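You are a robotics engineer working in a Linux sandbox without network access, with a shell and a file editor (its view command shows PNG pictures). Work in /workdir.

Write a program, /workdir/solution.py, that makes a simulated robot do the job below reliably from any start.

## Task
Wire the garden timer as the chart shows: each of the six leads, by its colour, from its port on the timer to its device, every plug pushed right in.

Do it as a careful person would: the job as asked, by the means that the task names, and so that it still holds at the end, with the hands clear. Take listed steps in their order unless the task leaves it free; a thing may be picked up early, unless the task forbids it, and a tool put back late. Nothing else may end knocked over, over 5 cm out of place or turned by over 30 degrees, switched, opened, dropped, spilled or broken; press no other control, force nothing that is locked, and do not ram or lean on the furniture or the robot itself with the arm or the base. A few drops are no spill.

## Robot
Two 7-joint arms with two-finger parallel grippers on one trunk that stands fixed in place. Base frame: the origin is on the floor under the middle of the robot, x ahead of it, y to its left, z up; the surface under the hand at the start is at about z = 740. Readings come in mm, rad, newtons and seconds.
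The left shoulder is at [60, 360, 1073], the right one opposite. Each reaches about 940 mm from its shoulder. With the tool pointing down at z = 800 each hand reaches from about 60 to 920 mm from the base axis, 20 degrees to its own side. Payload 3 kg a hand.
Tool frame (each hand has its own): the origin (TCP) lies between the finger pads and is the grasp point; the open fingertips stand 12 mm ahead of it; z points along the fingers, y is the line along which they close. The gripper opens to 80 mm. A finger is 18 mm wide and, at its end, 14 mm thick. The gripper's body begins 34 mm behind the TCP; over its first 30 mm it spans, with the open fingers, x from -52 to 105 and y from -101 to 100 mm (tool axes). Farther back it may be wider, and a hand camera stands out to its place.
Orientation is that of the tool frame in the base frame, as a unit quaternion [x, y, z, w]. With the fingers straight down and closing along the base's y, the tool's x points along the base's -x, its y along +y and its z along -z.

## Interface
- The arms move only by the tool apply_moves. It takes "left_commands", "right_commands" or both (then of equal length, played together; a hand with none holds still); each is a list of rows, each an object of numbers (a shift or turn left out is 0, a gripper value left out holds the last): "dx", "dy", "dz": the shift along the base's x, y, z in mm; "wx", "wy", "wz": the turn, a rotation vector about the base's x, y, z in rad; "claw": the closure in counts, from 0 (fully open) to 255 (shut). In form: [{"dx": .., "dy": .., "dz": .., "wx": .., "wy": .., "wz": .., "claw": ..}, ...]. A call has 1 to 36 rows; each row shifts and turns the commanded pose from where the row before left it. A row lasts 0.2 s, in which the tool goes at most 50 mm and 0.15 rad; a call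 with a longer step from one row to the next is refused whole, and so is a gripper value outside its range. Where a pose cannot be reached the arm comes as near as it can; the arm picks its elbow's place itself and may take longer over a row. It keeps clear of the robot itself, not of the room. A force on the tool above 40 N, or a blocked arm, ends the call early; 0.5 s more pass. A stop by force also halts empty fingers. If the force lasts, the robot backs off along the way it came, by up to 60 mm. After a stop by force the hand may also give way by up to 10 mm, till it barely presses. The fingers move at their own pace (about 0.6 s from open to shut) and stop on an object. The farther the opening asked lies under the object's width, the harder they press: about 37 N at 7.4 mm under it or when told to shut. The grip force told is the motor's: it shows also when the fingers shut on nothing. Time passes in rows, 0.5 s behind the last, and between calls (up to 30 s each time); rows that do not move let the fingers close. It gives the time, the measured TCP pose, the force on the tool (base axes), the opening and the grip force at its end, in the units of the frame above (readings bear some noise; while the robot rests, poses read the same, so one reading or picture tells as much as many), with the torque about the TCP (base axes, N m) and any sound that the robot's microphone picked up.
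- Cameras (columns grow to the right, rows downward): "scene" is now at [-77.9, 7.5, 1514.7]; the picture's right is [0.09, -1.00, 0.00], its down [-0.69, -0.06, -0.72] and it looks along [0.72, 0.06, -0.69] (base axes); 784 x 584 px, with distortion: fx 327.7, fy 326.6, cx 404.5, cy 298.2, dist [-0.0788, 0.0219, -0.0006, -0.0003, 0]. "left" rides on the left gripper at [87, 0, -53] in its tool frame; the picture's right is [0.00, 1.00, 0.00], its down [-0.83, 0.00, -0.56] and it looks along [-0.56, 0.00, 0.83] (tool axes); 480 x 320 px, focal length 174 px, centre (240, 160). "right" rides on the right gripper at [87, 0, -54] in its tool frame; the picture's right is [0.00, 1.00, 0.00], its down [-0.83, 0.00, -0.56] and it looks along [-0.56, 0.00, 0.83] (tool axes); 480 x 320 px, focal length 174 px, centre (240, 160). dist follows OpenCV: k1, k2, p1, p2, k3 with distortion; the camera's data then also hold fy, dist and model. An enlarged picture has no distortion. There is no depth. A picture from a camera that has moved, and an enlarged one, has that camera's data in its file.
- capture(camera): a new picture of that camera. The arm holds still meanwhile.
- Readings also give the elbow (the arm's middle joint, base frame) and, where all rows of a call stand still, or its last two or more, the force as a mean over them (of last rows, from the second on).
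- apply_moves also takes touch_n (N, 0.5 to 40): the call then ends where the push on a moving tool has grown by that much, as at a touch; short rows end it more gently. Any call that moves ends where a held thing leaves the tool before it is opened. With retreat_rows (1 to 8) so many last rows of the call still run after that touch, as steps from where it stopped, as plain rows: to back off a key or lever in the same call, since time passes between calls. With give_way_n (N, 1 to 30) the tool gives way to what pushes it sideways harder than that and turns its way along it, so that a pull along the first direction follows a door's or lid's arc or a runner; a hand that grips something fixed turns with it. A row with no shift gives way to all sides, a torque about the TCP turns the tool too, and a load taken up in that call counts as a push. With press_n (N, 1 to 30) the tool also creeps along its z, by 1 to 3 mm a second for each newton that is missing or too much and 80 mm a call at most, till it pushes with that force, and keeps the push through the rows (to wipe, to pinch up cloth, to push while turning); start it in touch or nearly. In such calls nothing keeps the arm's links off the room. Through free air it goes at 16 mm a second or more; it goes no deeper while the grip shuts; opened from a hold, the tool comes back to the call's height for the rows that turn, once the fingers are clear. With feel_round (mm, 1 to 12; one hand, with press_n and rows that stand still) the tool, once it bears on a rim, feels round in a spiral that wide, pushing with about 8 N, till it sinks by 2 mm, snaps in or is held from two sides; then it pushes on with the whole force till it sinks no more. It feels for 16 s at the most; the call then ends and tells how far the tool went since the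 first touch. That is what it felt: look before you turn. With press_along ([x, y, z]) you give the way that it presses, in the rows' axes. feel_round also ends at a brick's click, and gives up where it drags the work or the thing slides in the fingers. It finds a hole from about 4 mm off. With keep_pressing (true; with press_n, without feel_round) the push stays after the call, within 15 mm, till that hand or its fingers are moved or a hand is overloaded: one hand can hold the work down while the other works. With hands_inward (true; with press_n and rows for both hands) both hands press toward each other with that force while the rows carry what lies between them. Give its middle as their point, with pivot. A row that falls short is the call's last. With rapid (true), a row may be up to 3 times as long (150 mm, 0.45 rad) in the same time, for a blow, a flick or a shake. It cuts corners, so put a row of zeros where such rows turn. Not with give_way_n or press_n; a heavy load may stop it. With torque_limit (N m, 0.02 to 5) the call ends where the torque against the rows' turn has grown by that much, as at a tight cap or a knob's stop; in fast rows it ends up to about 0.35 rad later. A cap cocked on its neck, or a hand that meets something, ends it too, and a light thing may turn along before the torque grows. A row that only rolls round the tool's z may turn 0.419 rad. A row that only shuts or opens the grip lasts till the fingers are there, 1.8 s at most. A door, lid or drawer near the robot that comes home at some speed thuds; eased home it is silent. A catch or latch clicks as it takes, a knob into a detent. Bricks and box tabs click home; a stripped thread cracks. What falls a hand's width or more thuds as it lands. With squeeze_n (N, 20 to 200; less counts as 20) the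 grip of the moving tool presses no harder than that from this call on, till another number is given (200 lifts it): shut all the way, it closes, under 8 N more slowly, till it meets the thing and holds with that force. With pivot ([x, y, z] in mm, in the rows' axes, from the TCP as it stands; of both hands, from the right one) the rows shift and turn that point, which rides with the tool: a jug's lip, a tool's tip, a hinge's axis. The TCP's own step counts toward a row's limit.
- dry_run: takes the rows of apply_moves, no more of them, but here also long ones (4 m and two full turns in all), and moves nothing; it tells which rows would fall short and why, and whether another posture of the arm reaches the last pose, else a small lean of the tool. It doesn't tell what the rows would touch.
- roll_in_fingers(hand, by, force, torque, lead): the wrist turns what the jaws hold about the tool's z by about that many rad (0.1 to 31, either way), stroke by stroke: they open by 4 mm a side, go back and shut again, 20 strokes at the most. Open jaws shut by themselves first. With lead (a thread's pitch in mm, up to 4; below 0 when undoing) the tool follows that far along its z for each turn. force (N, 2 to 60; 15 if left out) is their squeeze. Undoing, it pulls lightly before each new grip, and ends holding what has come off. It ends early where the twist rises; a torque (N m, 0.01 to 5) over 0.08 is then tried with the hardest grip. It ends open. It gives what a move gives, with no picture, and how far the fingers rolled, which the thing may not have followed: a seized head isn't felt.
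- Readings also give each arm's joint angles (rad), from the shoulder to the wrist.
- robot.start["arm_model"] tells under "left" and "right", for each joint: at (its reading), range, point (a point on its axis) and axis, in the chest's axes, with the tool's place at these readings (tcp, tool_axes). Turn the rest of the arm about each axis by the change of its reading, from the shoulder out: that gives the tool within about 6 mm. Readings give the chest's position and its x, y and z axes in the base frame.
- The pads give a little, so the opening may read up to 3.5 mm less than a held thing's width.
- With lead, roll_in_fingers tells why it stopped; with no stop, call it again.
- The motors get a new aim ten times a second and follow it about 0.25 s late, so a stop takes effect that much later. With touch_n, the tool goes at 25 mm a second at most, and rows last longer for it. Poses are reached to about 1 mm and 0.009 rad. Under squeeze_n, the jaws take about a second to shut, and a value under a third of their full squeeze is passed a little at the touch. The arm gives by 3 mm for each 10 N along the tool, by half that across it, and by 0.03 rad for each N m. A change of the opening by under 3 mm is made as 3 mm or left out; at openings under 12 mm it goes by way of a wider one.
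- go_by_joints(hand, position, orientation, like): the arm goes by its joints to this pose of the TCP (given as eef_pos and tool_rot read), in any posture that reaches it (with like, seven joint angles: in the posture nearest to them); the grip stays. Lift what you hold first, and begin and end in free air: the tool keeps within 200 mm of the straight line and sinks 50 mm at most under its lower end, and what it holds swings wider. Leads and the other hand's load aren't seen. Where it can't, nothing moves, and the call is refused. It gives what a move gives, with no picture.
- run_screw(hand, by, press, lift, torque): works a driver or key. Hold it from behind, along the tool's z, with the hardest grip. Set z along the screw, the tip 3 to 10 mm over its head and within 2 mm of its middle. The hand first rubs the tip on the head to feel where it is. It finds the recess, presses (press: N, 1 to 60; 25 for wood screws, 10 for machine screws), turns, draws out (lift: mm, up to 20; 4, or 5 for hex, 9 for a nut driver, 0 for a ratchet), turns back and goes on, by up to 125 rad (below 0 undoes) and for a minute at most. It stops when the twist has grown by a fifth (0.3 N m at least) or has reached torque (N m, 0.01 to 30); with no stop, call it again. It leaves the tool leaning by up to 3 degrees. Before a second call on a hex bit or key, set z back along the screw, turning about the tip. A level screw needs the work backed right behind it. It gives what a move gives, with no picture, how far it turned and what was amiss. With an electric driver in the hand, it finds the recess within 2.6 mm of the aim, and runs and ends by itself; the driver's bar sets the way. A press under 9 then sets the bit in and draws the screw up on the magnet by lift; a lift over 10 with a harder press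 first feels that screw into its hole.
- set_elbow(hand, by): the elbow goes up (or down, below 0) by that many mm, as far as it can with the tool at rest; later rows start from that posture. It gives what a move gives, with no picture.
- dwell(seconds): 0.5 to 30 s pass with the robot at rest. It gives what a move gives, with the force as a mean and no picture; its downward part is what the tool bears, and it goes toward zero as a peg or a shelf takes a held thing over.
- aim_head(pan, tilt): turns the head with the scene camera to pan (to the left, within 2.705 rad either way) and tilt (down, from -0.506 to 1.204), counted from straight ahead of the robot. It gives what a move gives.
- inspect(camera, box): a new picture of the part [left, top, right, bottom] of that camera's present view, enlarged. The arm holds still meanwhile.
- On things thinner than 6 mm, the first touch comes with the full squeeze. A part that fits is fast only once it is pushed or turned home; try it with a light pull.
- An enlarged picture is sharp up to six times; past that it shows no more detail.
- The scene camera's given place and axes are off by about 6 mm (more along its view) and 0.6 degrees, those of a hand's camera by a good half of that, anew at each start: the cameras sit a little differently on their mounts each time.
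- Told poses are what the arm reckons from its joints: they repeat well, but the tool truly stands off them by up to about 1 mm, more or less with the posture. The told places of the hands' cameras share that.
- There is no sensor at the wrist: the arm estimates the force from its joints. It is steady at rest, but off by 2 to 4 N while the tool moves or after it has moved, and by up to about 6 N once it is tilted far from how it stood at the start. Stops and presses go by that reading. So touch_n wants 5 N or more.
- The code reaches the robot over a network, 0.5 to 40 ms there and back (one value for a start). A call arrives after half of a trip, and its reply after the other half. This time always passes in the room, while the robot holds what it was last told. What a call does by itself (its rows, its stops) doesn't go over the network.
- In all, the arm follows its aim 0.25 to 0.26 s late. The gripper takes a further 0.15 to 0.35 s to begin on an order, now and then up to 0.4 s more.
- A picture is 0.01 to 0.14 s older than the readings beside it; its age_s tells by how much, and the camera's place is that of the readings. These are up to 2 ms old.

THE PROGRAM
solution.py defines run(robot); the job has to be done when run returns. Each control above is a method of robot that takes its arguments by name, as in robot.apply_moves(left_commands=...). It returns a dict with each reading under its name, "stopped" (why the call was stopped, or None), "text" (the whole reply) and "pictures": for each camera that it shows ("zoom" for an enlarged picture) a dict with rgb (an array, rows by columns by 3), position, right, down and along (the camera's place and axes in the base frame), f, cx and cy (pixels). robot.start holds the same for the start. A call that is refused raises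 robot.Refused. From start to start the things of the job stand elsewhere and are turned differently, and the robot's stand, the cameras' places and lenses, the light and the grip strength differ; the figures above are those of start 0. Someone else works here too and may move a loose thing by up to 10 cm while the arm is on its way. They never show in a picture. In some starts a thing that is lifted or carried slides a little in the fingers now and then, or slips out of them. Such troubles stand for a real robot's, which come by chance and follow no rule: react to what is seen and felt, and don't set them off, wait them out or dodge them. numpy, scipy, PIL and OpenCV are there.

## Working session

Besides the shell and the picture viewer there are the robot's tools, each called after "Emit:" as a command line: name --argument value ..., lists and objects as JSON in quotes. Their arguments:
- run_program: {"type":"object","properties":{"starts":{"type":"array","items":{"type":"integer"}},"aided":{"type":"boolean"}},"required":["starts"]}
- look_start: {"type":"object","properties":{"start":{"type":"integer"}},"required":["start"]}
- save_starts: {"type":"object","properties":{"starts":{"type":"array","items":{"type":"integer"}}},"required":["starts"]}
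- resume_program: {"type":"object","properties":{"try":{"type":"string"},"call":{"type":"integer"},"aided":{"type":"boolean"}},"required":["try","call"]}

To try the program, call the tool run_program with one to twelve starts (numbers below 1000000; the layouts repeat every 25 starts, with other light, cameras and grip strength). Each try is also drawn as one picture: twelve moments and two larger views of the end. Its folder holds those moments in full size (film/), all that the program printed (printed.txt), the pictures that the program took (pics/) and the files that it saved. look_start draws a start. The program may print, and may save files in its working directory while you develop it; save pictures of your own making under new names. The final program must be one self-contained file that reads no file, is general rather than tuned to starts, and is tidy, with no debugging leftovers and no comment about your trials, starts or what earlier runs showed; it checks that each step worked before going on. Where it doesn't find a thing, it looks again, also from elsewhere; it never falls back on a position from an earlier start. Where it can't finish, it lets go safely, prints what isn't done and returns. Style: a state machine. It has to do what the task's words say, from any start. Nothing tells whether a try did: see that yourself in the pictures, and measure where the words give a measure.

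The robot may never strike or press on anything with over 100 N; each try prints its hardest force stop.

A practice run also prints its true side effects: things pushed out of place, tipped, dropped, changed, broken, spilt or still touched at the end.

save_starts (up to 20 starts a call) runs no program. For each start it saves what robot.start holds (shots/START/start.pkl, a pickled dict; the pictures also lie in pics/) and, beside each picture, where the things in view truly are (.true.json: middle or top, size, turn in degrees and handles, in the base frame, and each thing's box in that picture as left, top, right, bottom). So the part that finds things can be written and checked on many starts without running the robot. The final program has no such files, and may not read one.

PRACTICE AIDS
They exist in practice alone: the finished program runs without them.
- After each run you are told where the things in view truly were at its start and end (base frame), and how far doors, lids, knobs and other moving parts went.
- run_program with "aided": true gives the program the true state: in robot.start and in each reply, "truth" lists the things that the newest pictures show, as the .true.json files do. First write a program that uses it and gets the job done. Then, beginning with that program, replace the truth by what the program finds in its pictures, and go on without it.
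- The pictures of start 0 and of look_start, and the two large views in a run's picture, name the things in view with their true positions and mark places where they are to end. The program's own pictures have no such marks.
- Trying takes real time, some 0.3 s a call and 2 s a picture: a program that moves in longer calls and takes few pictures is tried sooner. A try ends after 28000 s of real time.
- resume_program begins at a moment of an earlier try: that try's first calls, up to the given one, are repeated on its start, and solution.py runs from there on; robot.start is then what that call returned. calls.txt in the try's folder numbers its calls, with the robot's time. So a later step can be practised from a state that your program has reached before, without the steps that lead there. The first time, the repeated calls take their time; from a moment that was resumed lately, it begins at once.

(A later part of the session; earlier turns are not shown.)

View /workdir/dev/v/a.png

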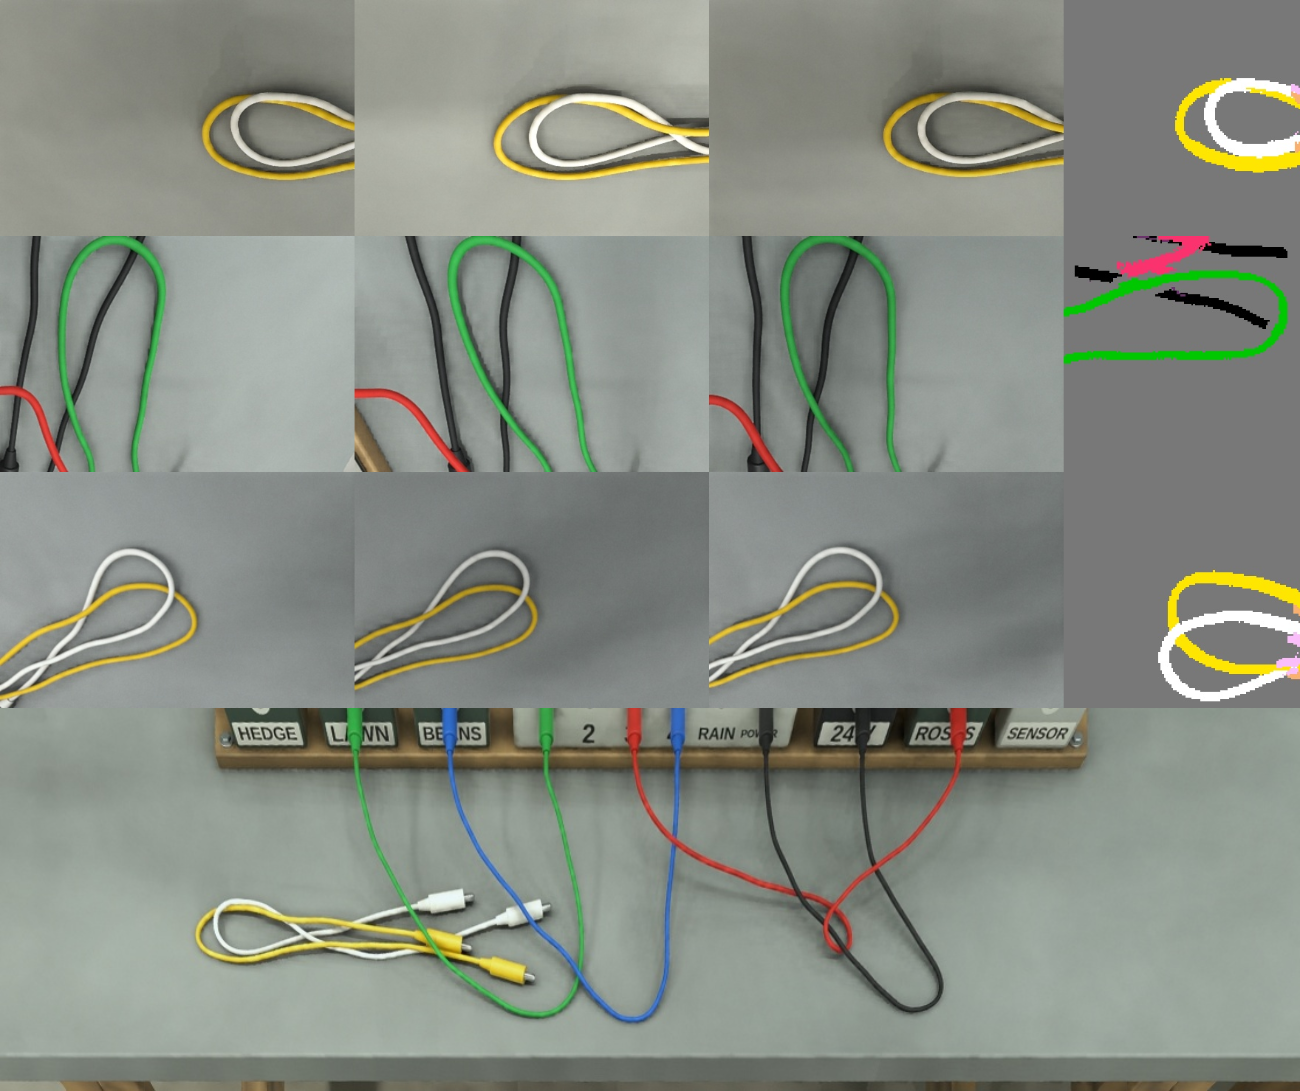

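```bash
cd /workdir/dev && wc -l p1.py p2.py p3.py p4.py hook.py && cat mk.sh && cat p1.py
```

```text
  385 p1.py
  385 p2.py
  218 p3.py
  616 p4.py
  126 hook.py
 1730 total
#!/bin/bash
cd /workdir
cat dev/p1.py dev/p2.py dev/p3.py dev/p4.py dev/hook.py > solution.py
echo "_DEV.update($1)" >> solution.py
python -m pyflakes solution.py 2>/dev/null | head; python -c "import ast;ast.parse(open('solution.py').read())"
"""Wire the garden timer: plug both ends of the six leads into the sockets that the chart names.

All work is done in the board's frame: its origin lies on the table under the middle of the
timer's front, x points into the sockets, y runs along them to the left, z is up. Units: mm, degrees.
"""
import contextlib
import itertools
from collections import Counter, namedtuple

import cv2
import numpy as np
from scipy.optimize import least_squares
from scipy.spatial.transform import Rotation

# The board: each socket's place along its front, and the chart.
SOCKETS = {'HEDGE': 325, 'LAWN': 247, 'BEANS': 169, 'ZONE 1': 90, 'ZONE 2': 54, 'ZONE 3': 18,
           'ZONE 4': -18, 'RAIN': -54, 'POWER': -90, '24 V': -169, 'ROSES': -247, 'SENSOR': -325}
CHART = {'green': ('ZONE 1', 'LAWN'), 'yellow': ('ZONE 2', 'HEDGE'), 'red': ('ZONE 3', 'ROSES'),
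         'blue': ('ZONE 4', 'BEANS'), 'white': ('RAIN', 'SENSOR'), 'black': ('POWER', '24 V')}
COLOURS = list(CHART)
COLOUR_OF = {socket: colour for colour, pair in CHART.items() for socket in pair}
SOCKET_Z = 48.0
HOLES = np.array([[0.0, y, SOCKET_Z] for y in SOCKETS.values()])

# A plug, measured along its axis from the middle of its body.
RADIUS, HALF_BODY, PIN_END, TAIL_END = 6.0, 15.5, 24.0, -26.0
CABLE_LENGTH = 460.0

# The robot.
TABLE_Z = 740.0
SIDE = {'left': 1, 'right': -1}
OTHER = {'left': 'right', 'right': 'left'}
SHOULDER = np.array([60.0, 360.0, 1073.0])
PARK = np.array([450.0, 470.0, 1000.0])
ELBOW_OUT = [-0.5, 0.55, 0.8, 1.56, -0.35, 1.3, 0.3]  # joint angles that keep an arm out of the head's view
TOOL_DOWN = np.diag([-1.0, 1.0, -1.0])
ROW_MM, ROW_RAD, MAX_ROWS = 45.0, 0.14, 36
STIFFNESS = 3.3  # N for each mm that the arm gives


class Setback(Exception):
    """A step did not work; the text says what was seen or felt."""


class Stuck(Setback):
    """An empty hand was stopped by a force."""


# ---------------------------------------------------------------- geometry

def wrap(angle):
    return (angle + 180.0) % 360.0 - 180.0


def bearing(way):
    return np.degrees(np.arctan2(way[1], way[0]))


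def direction(heading, pitch=0.0):
    heading, pitch = np.radians(heading), np.radians(pitch)
    return np.array([np.cos(heading) * np.cos(pitch), np.sin(heading) * np.cos(pitch), np.sin(pitch)])


def tool_axes(yaw, tilt=0.0, roll=0.0):
    """Fingers down and the camera behind; tilt points the fingers ahead, roll to the left."""
    return Rotation.from_euler('ZXY', np.transpose([yaw, roll, -tilt]), degrees=True).as_matrix() @ TOOL_DOWN


def pose(point, yaw=0.0, tilt=0.0, roll=0.0):
    return np.array([*point, yaw, tilt, roll], float)


def shifted(target, by):
    return target + [*by, 0, 0, 0]


def raised(target, by):
    return shifted(target, (0, 0, by))


def backed_off(target, by):
    """A pose farther up the way that the fingers come down: upright, but for their roll."""
    return shifted(target, -by * tool_axes(target[3], 0, target[5])[:, 2])


def partner(socket):
    """The socket at the other end of the same lead."""
    first, second = CHART[COLOUR_OF[socket]]
    return second if socket == first else first


def seat(socket, out=0.0):
    """The middle of a plug that stands so far out of its socket."""
    return np.array([-HALF_BODY - out, SOCKETS[socket], SOCKET_Z])


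def fixed_height(points, plugged):
    """The height of the board, of what stands on it and of the plugs in it, with a margin all round."""
    x, y = points[..., 0], points[..., 1]
    devices = np.where(x > 56, 114, np.interp(x, (28, 56), (63, 88)))
    timer = np.where(x > 50, 78, 63)
    height = np.where(x > -3, np.where(np.abs(y) < 125, timer, devices), np.where(x > -12, 12, -1.0))
    height = np.minimum(height, np.where(np.abs(y) < 364, np.inf, np.where(np.abs(y) < 380, 16, -1.0)))
    for socket in plugged:
        over_plug = (x > -45) & (np.abs(y - SOCKETS[socket]) < 8.5)
        height = np.maximum(height, np.where(over_plug, SOCKET_Z + RADIUS + 1, -1.0))
    return height


def box_corners(xs, ys, zs):
    return np.array(list(itertools.product(xs, ys, zs)), float)


def disc(radius):
    return cv2.getStructuringElement(cv2.MORPH_ELLIPSE, (2 * radius + 1, 2 * radius + 1))


class Frame:
    """A frame that stands upright in the base frame."""

    def __init__(self, origin=(0.0, 0.0, TABLE_Z), yaw=0.0):
        self.origin, self.yaw = np.array(origin, float), yaw
        self.axes = Rotation.from_euler('z', yaw, degrees=True).as_matrix()

    def from_base(self, points):
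        return (points - self.origin) @ self.axes

    def to_base(self, points):
        return points @ self.axes.T + self.origin


class View:
    """A picture with its camera's place in a frame; fix corrects the mount and the focal length."""

    def __init__(self, picture, frame, fix):
        told = np.column_stack([picture['right'], picture['down'], picture['along']])
        self.picture, self.rgb = picture, picture['rgb']
        self.position = frame.from_base(picture['position'] + told @ fix[:3])
        self.axes = frame.axes.T @ told @ Rotation.from_rotvec(fix[3:6]).as_matrix()
        self.f = picture['f'] * (1 + fix[6])
        self.centre = np.array([picture['cx'], picture['cy']]) - 0.5
        self.size = np.array(self.rgb.shape[1::-1])

    def depth(self, points):
        return (points - self.position) @ self.axes[:, 2]

    def project(self, points):
        local = (points - self.position) @ self.axes
        return self.centre + self.f * local[..., :2] / np.maximum(local[..., 2:], 1.0)

    def sample(self, points, image=None):
        """The picture's values at a grid of points, and which of the points it shows."""
        uv = np.clip(self.project(points), -10, 5000).astype(np.float32)
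        shown = np.all((uv >= 0) & (uv <= self.size - 1), axis=-1)
        image = self.rgb if image is None else image
        return cv2.remap(image, uv, None, cv2.INTER_LINEAR, borderMode=cv2.BORDER_REPLICATE), shown


def plane(xs, ys, zs):
    """A grid of points; one of the three coordinates is a single number."""
    return np.stack(np.meshgrid(xs, ys, zs, indexing='ij'), axis=-1).squeeze().astype(np.float32)


# ---------------------------------------------------------------- the robot

class Rig:
    """Moves, readings and pictures, all in the present frame."""

    def __init__(self, robot):
        self.robot, self.reading, self.frame = robot, robot.start, Frame()
        self.fix = {camera: np.zeros(7) for camera in ('scene', *SIDE)}
        self.yaw = dict.fromkeys(SIDE, 0.0)
        self.lens = dict(robot.start['pictures'])
        self.mount = {}
        for hand in SIDE:
            view = self.view(hand, self.lens[hand])
            tcp, axes = self.tool(hand)
            self.mount[hand] = (view.position - tcp) @ axes, axes.T @ view.axes

    def tool(self, hand):
        axes = self.frame.axes.T @ Rotation.from_quat(self.reading[hand + '_tool_rot']).as_matrix()
        return self.frame.from_base(np.array(self.reading[hand + '_eef_pos'])), axes

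    def pose(self, hand):
        tcp, axes = self.tool(hand)
        yaw, roll, lean = Rotation.from_matrix(axes @ TOOL_DOWN).as_euler('ZXY', degrees=True)
        return pose(tcp, self.yaw[hand] + wrap(yaw - self.yaw[hand]), -lean, roll)

    def force(self, hand):
        return np.array(self.reading[hand + '_contact_force']) @ self.frame.axes

    def gap(self, hand):
        return self.reading[hand + '_finger_gap']

    def shoulder(self, hand):
        return self.frame.from_base(SHOULDER * [1, SIDE[hand], 1])

    def parked(self, hand):
        return pose(self.frame.from_base(PARK * [1, SIDE[hand], 1]))

    def row(self, shift=(0, 0, 0), turn=(0, 0, 0)):
        values = np.concatenate([self.frame.axes @ shift, self.frame.axes @ turn])
        return dict(zip(('dx', 'dy', 'dz', 'wx', 'wy', 'wz'), map(float, values)))

    def rows_through(self, hand, targets, steps):
        rows, last = [], self.pose(hand)
        for target, step in zip(targets, np.broadcast_to(steps, len(targets))):
            change = target - last
            count = max(np.linalg.norm(change[:3]) / step, np.radians(np.abs(change[3:]).sum()) / ROW_RAD)
            count = max(1, int(np.ceil(count)))
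            for stage in np.linspace(last, target, count + 1)[1:]:
                turn = Rotation.from_matrix(tool_axes(*stage[3:]) @ tool_axes(*last[3:]).T).as_rotvec()
                rows.append(self.row(stage[:3] - last[:3], turn))
                last = stage
        return rows

    def play(self, rows, **options):
        """Plays the rows of one or both hands; tells why the arms stopped early, if they did."""
        length = max(map(len, rows.values()))
        rows = {hand: own + [self.row()] * (length - len(own)) for hand, own in rows.items()}
        for first in range(0, length, MAX_ROWS):
            part = {hand + '_commands': own[first:first + MAX_ROWS] for hand, own in rows.items()}
            self.reading = self.robot.apply_moves(**part, **options)
            for hand in rows:
                turned = sum(row['wz'] for row in part[hand + '_commands'])
                self.yaw[hand] += np.degrees(turned) / 2
                self.yaw[hand] = self.pose(hand)[3]
            if self.reading['stopped']:
                break
        return self.reading['stopped']

    def move(self, hand, *targets, gap=None, step=ROW_MM, **options):
        """Takes one hand through the poses, with the fingers going to the gap if one is given.
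        step is the length of a row, for all of the way or for each part of it."""
        rows = self.rows_through(hand, targets, step) + [self.row()]
        if gap is not None:
            rows[0]['claw'] = claw_for(gap)
        return self.play({hand: rows}, **options)

    def move_both(self, ways, gap=None, **options):
        rows = {hand: self.rows_through(hand, way, ROW_MM) + [self.row()] for hand, way in ways.items()}
        if gap is not None:
            for own in rows.values():
                own[0]['claw'] = claw_for(gap)
        if self.play(rows, **options):
            raise Stuck('an arm was held up on its way')

    def shift(self, hand, by, step, rest=1, **options):
        """Moves the commanded place, which under load differs from the measured one."""
        count = max(1, int(np.ceil(np.linalg.norm(by) / step)))
        return self.play({hand: [self.row(np.array(by) / count)] * count + [self.row()] * rest}, **options)

    def miss(self, hand, target):
        """How far the hand is from a pose; a degree counts like a millimetre."""
        return np.linalg.norm(self.pose(hand) - target)

    def spread_elbow(self, hand):
        if SIDE[hand] * self.reading[hand + '_elbow'][1] < SHOULDER[1] - 20:
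            place, turn = ([float(part) for part in self.reading[hand + name]] for name in ('_eef_pos', '_tool_rot'))
            with contextlib.suppress(self.robot.Refused):
                self.reading = self.robot.go_by_joints(hand=hand, position=place, orientation=turn, like=ELBOW_OUT)

    def set_gap(self, hand, gap):
        self.play({hand: [dict(self.row(), claw=claw_for(gap))]})

    def view(self, camera, picture):
        return View(picture, self.frame, self.fix[camera])

    def aim_head(self, pan, tilt):
        self.reading = self.robot.aim_head(pan=float(pan), tilt=float(tilt))
        self.lens['scene'] = self.robot.capture(camera='scene')['pictures']['scene']

    def look(self, camera, points):
        """An enlarged picture of the part of the camera's view that holds these points."""
        lens = self.view(camera, self.lens[camera])
        if camera in SIDE:
            tcp, axes = self.tool(camera)
            lens.position, lens.axes = tcp + axes @ self.mount[camera][0], axes @ self.mount[camera][1]
        rays = (lens.project(np.array(points, float)) - lens.centre) / lens.f
        k1, k2 = self.lens[camera].get('dist', (0, 0))[:2]
        spread = np.minimum((rays ** 2).sum(axis=1, keepdims=True), 2.0)
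        uv = np.clip(lens.centre + lens.f * rays * (1 + k1 * spread + k2 * spread ** 2), 0, lens.size)
        size = lens.size * np.clip((np.ptp(uv, axis=0) / lens.size).max(), 1 / 6, 1)
        corner = np.clip((uv.min(axis=0) + uv.max(axis=0) - size) / 2, 0, lens.size - size)
        box = [int(round(v)) for v in (*corner, *(corner + size))]
        return self.view(camera, self.robot.inspect(camera=camera, box=box)['pictures']['zoom'])


def claw_for(gap):
    return int(round(255 * (1 - gap / 80.0)))


# ---------------------------------------------------------------- finding the board

def dark_dots(view, xs, ys):
    """Places at the sockets' height where the picture shows a small dark dot on a light ground."""
    grid = plane(xs, ys, SOCKET_Z)
    rgb, shown = view.sample(grid)
    grey = cv2.GaussianBlur(rgb.astype(np.float32).mean(axis=2), (0, 0), 1.0)
    ring = np.zeros((15, 15), np.uint8)
    cv2.ellipse(ring, (7, 7), (6, 7), 0, 0, 360, 1)
    contrast = 1 - grey / (cv2.erode(grey, ring) + 1)
    peaks = (contrast > 0.3) & (contrast == cv2.dilate(contrast, disc(4))) & shown
    return grid[peaks][:, :2]


def match_board(dots):
    """The board's frame, from the row of dots that is spaced like its sockets."""
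    best, best_count = None, 8
    span = SOCKETS['ZONE 1'] - SOCKETS['POWER']
    for left, right in itertools.permutations(dots, 2):
        along = (left - right) / span
        if abs(np.linalg.norm(along) - 1) < 0.04 and along[1] > 0.8:
            expected = (left + right) / 2 + HOLES[:, 1:2] * along
            count = (np.linalg.norm(expected[:, None] - dots, axis=2).min(axis=1) < 5).sum()
            if count > best_count:
                best_count = count
                best = Frame([*(left + right) / 2, TABLE_Z], np.degrees(np.arctan2(-along[0], along[1])))
    if best is None:
        raise Setback("the sockets aren't seen")
    return best


def recentred(frame, views):
    """The board's frame, shifted to where most of the dark dots in these views fall on sockets."""
    dots = np.vstack([dark_dots(view, np.arange(-60.0, 61.0), np.arange(-390.0, 391.0)) for view in views])
    shifts = (dots[:, None] - HOLES[:, :2]).reshape(-1, 2)
    shifts = shifts[np.abs(shifts).max(axis=1) < 50]
    agreeing = max(np.linalg.norm(shifts[:, None] - shifts, axis=2) < 7, key=np.sum, default=np.zeros(0, bool))
    if agreeing.sum() < 7:
        raise Setback("the hands don't see the sockets")
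    return Frame(frame.to_base(np.append(shifts[agreeing].mean(axis=0), 0)), frame.yaw)


def find_holes(view, doubt):
    """The pixels of the sockets that a view shows; doubt is how far off they may be, sideways and in height."""
    pitch, rim = 0.25, 24
    radii = np.hypot(*np.mgrid[-rim:rim + 1, -rim:rim + 1]) * pitch
    dot, within = np.clip(radii - 2.7, 0, 1).astype(np.float32), (radii < 6).astype(np.float32)
    ys, zs = (np.arange(-reach / pitch - rim, reach / pitch + rim + 1) * pitch for reach in doubt)
    grey = view.rgb.astype(np.float32).mean(axis=2)
    likeness = {}
    for index, hole in enumerate(HOLES):
        patch, shown = view.sample(hole + plane(0, ys, zs), grey)
        if shown.mean() > 0.4 and view.f / view.depth(hole) > 1.0:
            match = np.nan_to_num(cv2.matchTemplate(patch, dot, cv2.TM_CCOEFF_NORMED, mask=within), posinf=0)
            whole = cv2.erode(shown.astype(np.uint8), np.ones(dot.shape, np.uint8))[rim:-rim, rim:-rim]
            likeness[index] = np.clip(match, 0, 1) * whole
    if not likeness:
        return []
    ys, zs = ys[rim:-rim], zs[rim:-rim]
    votes = sum(cv2.dilate(match, disc(10)) ** 6 for match in likeness.values())
    common = np.unravel_index(cv2.GaussianBlur(votes, (0, 0), 4).argmax(), votes.shape)
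    near = np.hypot(ys[:, None] - ys[common[0]], zs - zs[common[1]]) < 5
    found = []
    for index, match in likeness.items():
        row, column = np.unravel_index((match * near).argmax(), match.shape)
        if match[row, column] > 0.88:
            found.append((index, view.project(HOLES[index] + [0, ys[row], zs[column]])))
    return found


def adjust(rig, sightings):
    """Fits the board's place and all cameras' errors to the sightings of sockets; tells if the fit is sound."""
    cameras = list(rig.fix)
    spread = np.concatenate([[6, 6, 12, .012, .012, .012, .01] if c == 'scene' else [4, 4, 6, .006, .006, .006, .01]
                             for c in cameras])

    def unpack(values):
        return Frame(values[:3], values[3]), dict(zip(cameras, (values[4:] * spread).reshape(-1, 7)))

    def misses(values):
        frame, fix = unpack(values)
        parts = []
        for camera, picture, found in (sighting for sighting in sightings if sighting[2]):
            view, holes = View(picture, frame, fix[camera]), HOLES[[index for index, _ in found]]
            pixels = view.project(holes) - [uv for _, uv in found]
            parts.append((pixels * view.depth(holes)[:, None] / view.f).ravel())
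        return np.concatenate(parts)

    first = np.concatenate([rig.frame.origin, [rig.frame.yaw], np.zeros(len(spread))])
    fit = least_squares(lambda v: np.concatenate([misses(v) / 0.5, v[4:], [v[2] - TABLE_Z]]), first,
                        loss='soft_l1', x_scale='jac')
    rig.frame, rig.fix = unpack(fit.x)
    return np.median(np.abs(misses(fit.x))) < 0.5 and np.abs(fit.x[4:]).max() < 4
```

```bash
cd /workdir/dev && cat p2.py
```

```text
# ---------------------------------------------------------------- seeing the leads

Plug = namedtuple('Plug', 'colour centre heading pitch score')
TableTop = namedtuple('TableTop', 'front half_width')
HUES = {'red': (335, 18), 'yellow': (36, 72), 'green': (85, 175), 'blue': (190, 260)}
UNSEEN, OFF_TABLE, GLARE = 255, 128, 64


def bit(colour):
    return 1 << COLOURS.index(colour)


GREYS = bit('black') | bit('white')  # these tell only against the table
BLINDING = {'black': OFF_TABLE, 'white': OFF_TABLE | GLARE}


def finger_solids(gap):
    """The corners of the convex parts of both fingers, in the tool's frame."""
    tip = box_corners((-9, 9), (gap / 2, gap / 2 + 14), (-6, 12))
    arm = np.vstack([box_corners((-9, 9), (gap / 2 + 8, gap / 2 + 14), (-6,)),
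                     box_corners((-11, 11), (gap / 2 + 10, gap / 2 + 26), (-22, -36))])
    return [solid * [1, side, 1] for solid in (tip, arm) for side in (1, -1)]


def hand_mask(view, tcp, axes, gap, margin):
    """Where a hand camera's picture shows the hand itself."""
    mask = np.zeros(view.rgb.shape[:2], np.uint8)
    for solid in finger_solids(gap) + [box_corners((-52, 22), (-100, 100), (-34, -50))]:
        outline = cv2.convexHull(np.clip(view.project(tcp + solid @ axes.T), -4000, 4000).astype(np.int32))
        cv2.fillConvexPoly(mask, outline, 1)
    return cv2.dilate(mask, disc(max(1, int(margin * view.f / view.depth(tcp))))) > 0


def table_points(view):
    """The point of the table's plane behind each pixel."""
    uv = np.stack(np.meshgrid(*map(np.arange, view.size)), axis=-1)
    rays = (np.dstack([(uv - view.centre) / view.f, np.ones(uv.shape[:2])]) @ view.axes.T).astype(np.float32)
    return view.position + rays * (view.position[2] / np.maximum(-rays[..., 2:], 0.02))


def without_thin_things(light, usable, radius):
    """A dark and a light estimate of a grey picture without the things that are narrower than a disc."""
    def closed(image):
        return cv2.erode(np.where(usable, cv2.dilate(np.where(usable, image, -9), disc(radius)), 9), disc(radius))

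    return closed(-closed(-light)), -closed(-closed(light))


def ground_colour(rgb, on_table, scale):
    """The bare table's colour at each pixel, with the shadows on it; scale is in pixels for a millimetre."""
    size = rgb.shape[1::-1]
    small_size = (size[0] // 4, size[1] // 4)
    small = cv2.resize(rgb, small_size, interpolation=cv2.INTER_AREA)
    usable = cv2.resize(on_table.astype(np.float32), small_size, interpolation=cv2.INTER_AREA) > 0.99
    overall = np.median(small[usable] if usable.sum() > 50 else small.reshape(-1, 3), axis=0)
    ground = np.broadcast_to(overall, small.shape)
    for width, band in ((2.5, 0.35), (1.4, 0.22), (1.0, 0.16), (1.0, 0.13)):
        ratio = np.log(small / ground)
        weight = (usable & (np.abs(ratio.mean(axis=2)) < band) & (np.ptp(ratio, axis=2) < 0.16)).astype(np.float32)
        spread = min(width * 11 * scale / 4, 25)
        total = cv2.GaussianBlur(small * weight[..., None], (0, 0), spread) + 0.01 * ground
        ground = total / (cv2.GaussianBlur(weight, (0, 0), spread)[..., None] + 0.01)
    light = np.log(small.max(axis=2) / ground.max(axis=2)).astype(np.float32)
    darkest, lightest = without_thin_things(light, usable & (np.ptp(ratio, axis=2) < 0.5), round(13 * scale / 4))
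    ground = ground * np.exp(np.clip(np.clip(0, darkest, lightest), -2, 1) * usable)[..., None]
    return cv2.resize(ground.astype(np.float32), size, interpolation=cv2.INTER_LINEAR)


class Sight:
    """A view sorted pixel by pixel: a bit for each lead's colour, one where the table isn't behind,
    and one where the table is too bright for a white lead to show."""

    def __init__(self, view, top, hand=None):
        self.view = view
        self.hand = np.zeros(view.rgb.shape[:2], bool) if hand is None else hand_mask(view, *hand, margin=1.2)
        points = table_points(view)
        x, y = points[..., 0], points[..., 1]
        on_table = (x > top.front + 2) & ((x < -13) | (np.abs(y) > 400) & (x < 40)) & (np.abs(y) < top.half_width - 4)
        on_table &= ~self.hand
        middle = points[tuple(view.size[::-1] // 2)]
        self.scale = view.f / min(np.linalg.norm(middle - view.position), 2.5 * view.position[2])
        rgb = cv2.GaussianBlur(view.rgb.astype(np.float32), (0, 0), 0.7) + 4
        ground = ground_colour(rgb, on_table, self.scale)
        hue, saturation, value = cv2.split(cv2.cvtColor(rgb / ground, cv2.COLOR_RGB2HSV))
        excess, room = (rgb / ground).mean(axis=2) - 1, (259 / ground).mean(axis=2) - 1
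        vivid = (saturation > np.clip(0.14 + 0.8 * room, 0.16, 0.36)) & (value > 0.5)
        self.masks = {colour: vivid & ((hue - low) % 360 < (high - low) % 360) for colour, (low, high) in HUES.items()}
        self.masks['white'] = (saturation < 0.2) & (excess > np.clip(0.6 * room, 0.045, 0.2))
        self.masks['black'] = (saturation < 0.36) & (value < 0.57)
        bits = sum(mask.astype(np.uint8) * np.uint8(bit(colour)) for colour, mask in self.masks.items())
        wide = widened(bits, max(1, round(0.6 * self.scale)))
        wide |= widened(bits & np.uint8(GREYS), round(1 + 0.8 * self.scale))
        both = np.array([bits, wide], np.uint8) | np.uint8(GLARE) * (room < 0.075)
        both = np.where(on_table, both, both & ~np.uint8(GREYS) | np.uint8(OFF_TABLE))
        self.exact, self.bits = np.where(self.hand, np.uint8(UNSEEN), both)
        self.soft = {}

    def likeness(self, colour):
        if colour not in self.soft:
            mask = self.masks[colour].astype(np.float32)
            if colour in ('black', 'white'):
                mask[self.hand] = 0.5 if colour == 'black' else mask[self.hand]
            self.soft[colour] = cv2.GaussianBlur(mask, (0, 0), max(0.8, 0.45 * self.scale))
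        return self.soft[colour]


def widened(bits, radius):
    return sum(cv2.dilate(bits & np.uint8(bit(colour)), disc(radius)) for colour in COLOURS)


def bulky(layer):
    """Where a layer of the map is as wide as a plug."""
    return cv2.morphologyEx(np.minimum(layer, 1), cv2.MORPH_OPEN, disc(5))


def plug_outline():
    """Points on a plug's outline: along the axis, across it, toward the eye; and the way out at each."""
    points = []
    for side in (1, -1):
        points += [(along, side * RADIUS, 0, 0, side, 0) for along in np.linspace(-14.5, 14, 8)]
        points += [(along, side * width, 0, 0, side, 0) for along, width in ((-20, 3.6), (-23, 3.3), (-25.5, 3.05))]
        points += [(along, side * 2.0, 0, 0, side, 0) for along in (-30, -34)]
        for end, angles in ((1, (8, 22, 36, 50, 64)), (-1, (48, 58, 68))):
            for across, up in zip(np.sin(np.radians(angles)), np.cos(np.radians(angles))):
                points.append((end * HALF_BODY, side * RADIUS * across, RADIUS * up, end, side * across / 2, up / 2))
    return np.array(points)


OUTLINE = plug_outline()
REAR_OUTLINE = OUTLINE[(OUTLINE[:, 0] < -9) & (OUTLINE[:, 0] > -31)]


def outline_scores(sights, colour, poses, band, outline=OUTLINE):
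    """How well plugs at these poses (x, y, z, heading, pitch) fill the colour's outline in the sights."""
    centre, axis = poses[:, None, :3], direction(poses[:, 3], poses[:, 4]).T[:, None]
    scores, weights = np.zeros(len(poses)), np.zeros(len(poses))
    for sight in sights:
        eye = sight.view.position - centre
        ahead = (eye * axis).sum(axis=2, keepdims=True)
        toward = eye - ahead * axis
        toward = toward / np.linalg.norm(toward, axis=2, keepdims=True)
        across = np.cross(axis, toward)
        bulge = toward * np.sign(outline[:, 3:4]) * np.sign(outline[:, :1] - ahead)
        rim = centre + outline[:, :1] * axis + outline[:, 1:2] * across + outline[:, 2:3] * bulge
        out = outline[:, 3:4] * axis + outline[:, 4:5] * across + outline[:, 5:] * bulge
        inner, shown = sight.view.sample(rim - min(band, 2.0) * out, sight.likeness(colour))
        outer, also = sight.view.sample(rim + band * out, sight.likeness(colour))
        seen = shown & also
        scores += ((inner - outer) * seen).sum(axis=1)
        weights += np.maximum(seen.sum(axis=1), 0.8 * len(outline) * (seen[:1].mean() > 0.3))
    return scores / np.maximum(weights, 1)


def fit_plug(sights, guess, spread, bands=(2.5, 1.2)):
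    """The plug near the guess; spread is the doubt along, across, up, in heading and in pitch."""
    axes = Frame(yaw=guess.heading).axes
    first = np.array([*guess.centre, guess.heading, guess.pitch])
    spread, rng = np.array(spread, float), np.random.default_rng(0)

    def poses(steps):
        shifts = steps * spread
        return first + np.column_stack([shifts[:, :3] @ axes.T, shifts[:, 3:]])

    mean, cloud = np.zeros(5), np.eye(5)
    for band in bands:
        for _ in range(5):
            steps = mean + np.vstack([np.zeros(5), rng.normal(size=(300, 5)) @ np.linalg.cholesky(cloud).T])
            merit = outline_scores(sights, guess.colour, poses(steps), band) - 0.012 * (steps ** 2).sum(axis=1)
            best = steps[np.argsort(-merit)[:24]]
            cloud = (best - mean).T @ (best - mean) / len(best) + 1e-4 * np.eye(5)
            mean = best.mean(axis=0)
    found = poses(mean[None])
    score = outline_scores(sights, guess.colour, found, 2.0)[0]
    x, y, z, heading, pitch = found[0]
    return Plug(guess.colour, np.array([x, y, max(z, RADIUS)]), wrap(heading), pitch, score)


def seen_in_socket(sights, colour, y):
    """How clearly the sights show a plug of this colour in the socket at y, and how far it stands out."""
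    outs = np.arange(-5.0, 11.1, 0.25)
    poses = np.array([[-HALF_BODY - out, y + side, SOCKET_Z, 0, 0] for out in outs for side in (-1, -0.5, 0, 0.5, 1)])
    scores = outline_scores(sights, colour, poses, 1.5, REAR_OUTLINE).reshape(len(outs), -1).max(axis=1)
    return scores.max(), np.average(outs, weights=np.maximum(scores - scores.max() + 0.08, 0))


class TableMap:
    """What lies before the board, level by level: the cells that the cameras agree to see in a lead's colour."""
    LEVELS = np.array([2.0, 6.0, 10.0, 14.0, 18.0, 23.0, 28.0, 33.0, 38.0, 43.0, 48.0, 53.0])

    def __init__(self, sights, low, high):
        self.sights, self.low = sights, np.array(low, float)
        self.shape = tuple(np.round(np.subtract(high, low)).astype(int))
        eyes = {}
        for sight in sights:
            first = next(other for other in sights if np.linalg.norm(other.view.position - sight.view.position) < 5)
            eyes.setdefault(first, []).append(sight)
        self.pictures = [np.bitwise_and.reduce([self.slice(sight.view, sight.exact, 4.0) for sight in eye])
                         for eye in eyes.values()]
        self.layers, self.solid = np.zeros((2, len(self.LEVELS), *self.shape), np.uint8)
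        self.grid = self.low + np.moveaxis(np.indices(self.shape), 0, -1)
        board = fixed_height(self.grid, ())
        for index, level in enumerate(self.LEVELS):
            slices = np.array([np.bitwise_and.reduce([self.slice(sight.view, sight.bits, level) for sight in eye])
                               for eye in eyes.values()])
            self.layers[index] = self.solid[index] = self.agreed(slices, level) * (board < level)
            if index >= 2:
                lying = np.array([self.lying_behind(eye[0].view.position, level) for eye in eyes.values()])
                self.solid[index] &= np.bitwise_or.reduce(np.where(slices == UNSEEN, 0, slices) & ~lying)
        shaded = cv2.dilate(np.bitwise_or.reduce(self.solid[:3]) & ~np.uint8(bit('black')), disc(4)) > 0
        self.solid[:2, shaded] &= ~np.uint8(bit('black'))
        self.solid[2] |= self.solid[1] * bulky(self.solid[1])

    @staticmethod
    def agreed(slices, level):
        """A cell has a colour if two eyes see that there and none sees past the cell."""
        layer = np.zeros(slices.shape[1:], np.uint8)
        for colour in COLOURS:
            blind = (slices == UNSEEN) | (slices & BLINDING.get(colour, 0) > 0)
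            seen = (slices & bit(colour) > 0) & ~blind
            needed = np.clip((~blind).sum(axis=0), 1 if level < 8 else 2, 2)
            covered = blind | (slices & ~np.uint8(OFF_TABLE | GLARE) > 0)
            layer[(seen.sum(axis=0) >= needed) & covered.all(axis=0)] |= bit(colour)
        return layer

    def lying_behind(self, eye, level):
        """The leads on the table that an eye sees through each cell of a level: they explain its colour there."""
        behind = np.zeros(self.shape, np.uint8)
        plug_tops = [self.layers[2] * bulky(self.layers[2])] if level > 10 else []
        for low, layer in zip(self.LEVELS, [*self.layers[:2], *plug_tops]):
            stretch = (eye[2] - low) / (eye[2] - level)
            warp = np.column_stack([stretch * np.eye(2), ((eye[:2] - self.low) * (1 - stretch))[::-1]])
            behind |= cv2.warpAffine(layer, warp, self.shape[::-1], flags=cv2.INTER_NEAREST | cv2.WARP_INVERSE_MAP)
        return widened(behind, 2)

    def slice(self, view, bits, level):
        lens = np.array([[view.f, 0, view.centre[0]], [0, view.f, view.centre[1]], [0, 0, 1]])
        onto = np.column_stack([[0, 1, 0], [1, 0, 0], np.append(self.low, level) - view.position])
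        return cv2.warpPerspective(bits, lens @ view.axes.T @ onto, self.shape[::-1],
                                   flags=cv2.INTER_NEAREST | cv2.WARP_INVERSE_MAP, borderValue=UNSEEN)

    def at(self, image, points, outside=0):
        cells = np.round(points[..., :2] - self.low).astype(int)
        inside = np.all((cells >= 0) & (cells < self.shape), axis=-1)
        cells = np.clip(cells, 0, np.array(self.shape) - 1)
        return np.where(inside, image[..., cells[..., 0], cells[..., 1]], outside)

    def confirm_with(self, other):
        """Drops what a map from other eyes doesn't show nearby: shadows and false depths."""
        seen = other.at(other.solid, self.grid, UNSEEN)
        for index, layer in enumerate(self.solid):
            layer &= widened(np.bitwise_or.reduce(seen[max(0, index - 2):index + 3]), 6)

    def cells(self, colour):
        return np.any(self.solid & bit(colour), axis=0)

    def middle_of(self, colour):
        cells = np.argwhere(self.cells(colour))
        return self.low + (np.median(cells, axis=0) if len(cells) else np.divide(self.shape, 2))

    def highest(self, points, but):
        """The level of the highest lead over these points, leaving out the one of this colour."""
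        others = self.at(self.solid, points.reshape(-1, 3)) & ~np.uint8(bit(but))
        return self.LEVELS[np.count_nonzero(others, axis=1) > 10].max(initial=0)

    def lying_on(self, colour):
        """The leads that lie across this one: they cut its picture into pieces."""
        around = cv2.dilate(self.cells(colour).astype(np.uint8), disc(4)) > 0
        votes = Counter()
        for bits in self.pictures:
            own = cv2.morphologyEx(np.uint8(around & (bits & bit(colour) > 0)), cv2.MORPH_OPEN, np.ones((2, 2)))
            _, pieces, stats, _ = cv2.connectedComponentsWithStats(own)
            pieces = np.where(stats[pieces, cv2.CC_STAT_AREA] > 40, pieces, 0).astype(np.uint16)
            first, last = cv2.erode(pieces - 1, disc(7)) + 1, cv2.dilate(pieces, disc(7))
            count, gaps = cv2.connectedComponents(np.uint8(first != last))
            across = set()
            for gap in range(1, count):
                filling = bits[(gaps == gap) & (pieces == 0) & (bits != UNSEEN)]
                area, other = max((np.count_nonzero(filling & bit(name)), name) for name in COLOURS if name != colour)
                if area > 0.25 * len(filling):
                    across.add(other)
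            votes.update(across)
        return votes

    def plugs(self, colour, plugged):
        """The plugs of one colour that aren't in a socket, the clearest first."""
        seats = [seat(socket) for socket in CHART[colour] if socket in plugged]
        seeds = []
        for level, layer in zip(self.LEVELS[1:9], self.layers[1:9]):
            bulk = cv2.GaussianBlur((layer & bit(colour) > 0).astype(np.float32), (0, 0), 5)
            peaks = np.argwhere((bulk > 0.58) & (bulk == cv2.dilate(bulk, disc(6))))
            seeds += [(bulk[tuple(cell)] - level / 150, np.append(self.low + cell, level)) for cell in peaks]
        places = []
        for _, point in sorted(seeds, key=lambda seed: -seed[0]):
            if len(places) < 8 and all(np.linalg.norm(point - place) > 16 for place in places):
                places.append(point)
        found = []
        for plug in sorted((self.plug_near(colour, place) for place in places), key=lambda plug: -plug.score):
            seated = any(np.linalg.norm(plug.centre - place) < 22 for place in seats)
            if plug.score > 0.5 and not seated and not any(overlap(plug, other) for other in found):
                flat = plug._replace(centre=np.append(plug.centre[:2], RADIUS), pitch=0.0)
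                found.append(flat if plug.centre[2] < 8.5 else plug)
        return found[:2 - len(seats)]

    def plug_near(self, colour, point):
        sights = [sight for sight in self.sights if sight.view.sample(point[None, None])[1].all()]
        poses = np.array([[*point + along * direction(heading), heading, 0]
                          for heading in range(0, 360, 10) for along in range(-12, 13, 4)])
        best = poses[outline_scores(sights, colour, poses, 3.0).argmax()]
        return fit_plug(sights, Plug(colour, best[:3], best[3], 0.0, 0.0), (3, 2.5, 2, 7, 3 if point[2] < 12 else 10))

    def trace(self, colour, start, heading):
        """Follows a cable from a point on; gives x, y and heading at every 5 mm of it."""
        own = cv2.GaussianBlur(self.cells(colour).astype(np.float32), (0, 0), 1.5)
        crossed = np.any(self.solid, axis=0) & ~self.cells(colour)
        gain = own + 0.3 * crossed - 0.4
        turns = np.arange(-24.0, 25.0, 6.0)
        paths, merits = np.array([[[*start[:2], heading]]]), np.zeros(1)
        best, best_merit = paths[0], 0.0
        for _ in range(int(CABLE_LENGTH / 5) - 2):
            headings = (paths[:, -1, 2:] + turns).ravel()
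            ends = np.repeat(paths[:, -1, :2], len(turns), axis=0) + 5 * direction(headings, 0 * headings).T[:, :2]
            merits = (merits[:, None] - (turns / 45) ** 2).ravel() + self.at(gain, ends, -0.4)
            order = np.argsort(-merits)
            coarse = np.round(np.column_stack([ends / 2, headings / 10]))
            _, distinct = np.unique(coarse[order], axis=0, return_index=True)
            kept = order[np.sort(distinct)[:80]]
            steps = np.column_stack([ends, headings])[kept]
            paths, merits = np.concatenate([paths[kept // len(turns)], steps[:, None]], axis=1), merits[kept]
            if merits[0] > best_merit:
                best, best_merit = paths[0], merits[0]
            if merits[0] < best_merit - 3:
                break
        return best

    def longest_stretch(self, colour):
        """A piece of a lead that is traced without a plug to begin from."""
        cells = np.argwhere(cv2.erode(self.cells(colour).astype(np.uint8), disc(1)))
        seeds = cells[len(cells) // 6::max(1, len(cells) // 3)] + self.low
        paths = [self.trace(colour, seed, heading) for seed in seeds for heading in range(0, 360, 45)]
        return max(paths, key=len, default=np.zeros((0, 3)))

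    def height(self, colour, point):
        """The height of a lead where it passes over a point; None if it doesn't."""
        weights = (self.at(self.solid, np.append(point[:2], 0) + plane((-1, 0, 1), (-1, 0, 1), 0)) & bit(colour) > 0)
        weights = weights.sum(axis=(1, 2))
        if not weights.any():
            return None
        run = np.convolve(weights, [1, 1, 1], 'same').argmax()
        near = np.abs(np.arange(len(weights)) - run) <= 2
        return np.average(self.LEVELS[near], weights=weights[near])


def overlap(plug, other):
    offset = other.centre - plug.centre
    axis = direction(plug.heading, plug.pitch)
    return np.linalg.norm(offset - np.clip(offset @ axis, -28, 22) * axis) < 9


def first_edge(views, grid):
    """The first row of a grid on the table at which the colour steps all along the row; None if there is none."""
    steps = []
    for view in views:
        rgb, shown = view.sample(grid)
        light = np.log(rgb.astype(np.float32) + 4)
        steps.append(np.where(shown[5:] & shown[:-5], np.abs(light[5:] - light[:-5]).mean(axis=2), 0))
    steps = np.percentile(np.max(steps, axis=0), 25, axis=1)
    if steps.max() < 0.07:
        return None
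    first = np.argmax(steps > 0.07)
    return grid[first + steps[first:first + 6].argmax() + 2, 0]


def table_top(views):
    """Where the table ends before the board, and at the nearer of its sides."""
    front = first_edge(views, plane(np.arange(-150, -350, -1), np.arange(-450, 451, 3), 0))
    if front is None:
        raise Setback("the table's front edge isn't seen")
    xs = np.arange(front[0] + 10, -20, 2)
    ends = [first_edge(views, plane(xs, side * np.arange(520, 760), 0).swapaxes(0, 1)) for side in (1, -1)]
    widths = [abs(end[1]) for end in ends if end is not None]
    if not widths:
        raise Setback("the table's ends aren't seen")
    return TableTop(float(front[0]), float(min(widths)))
```

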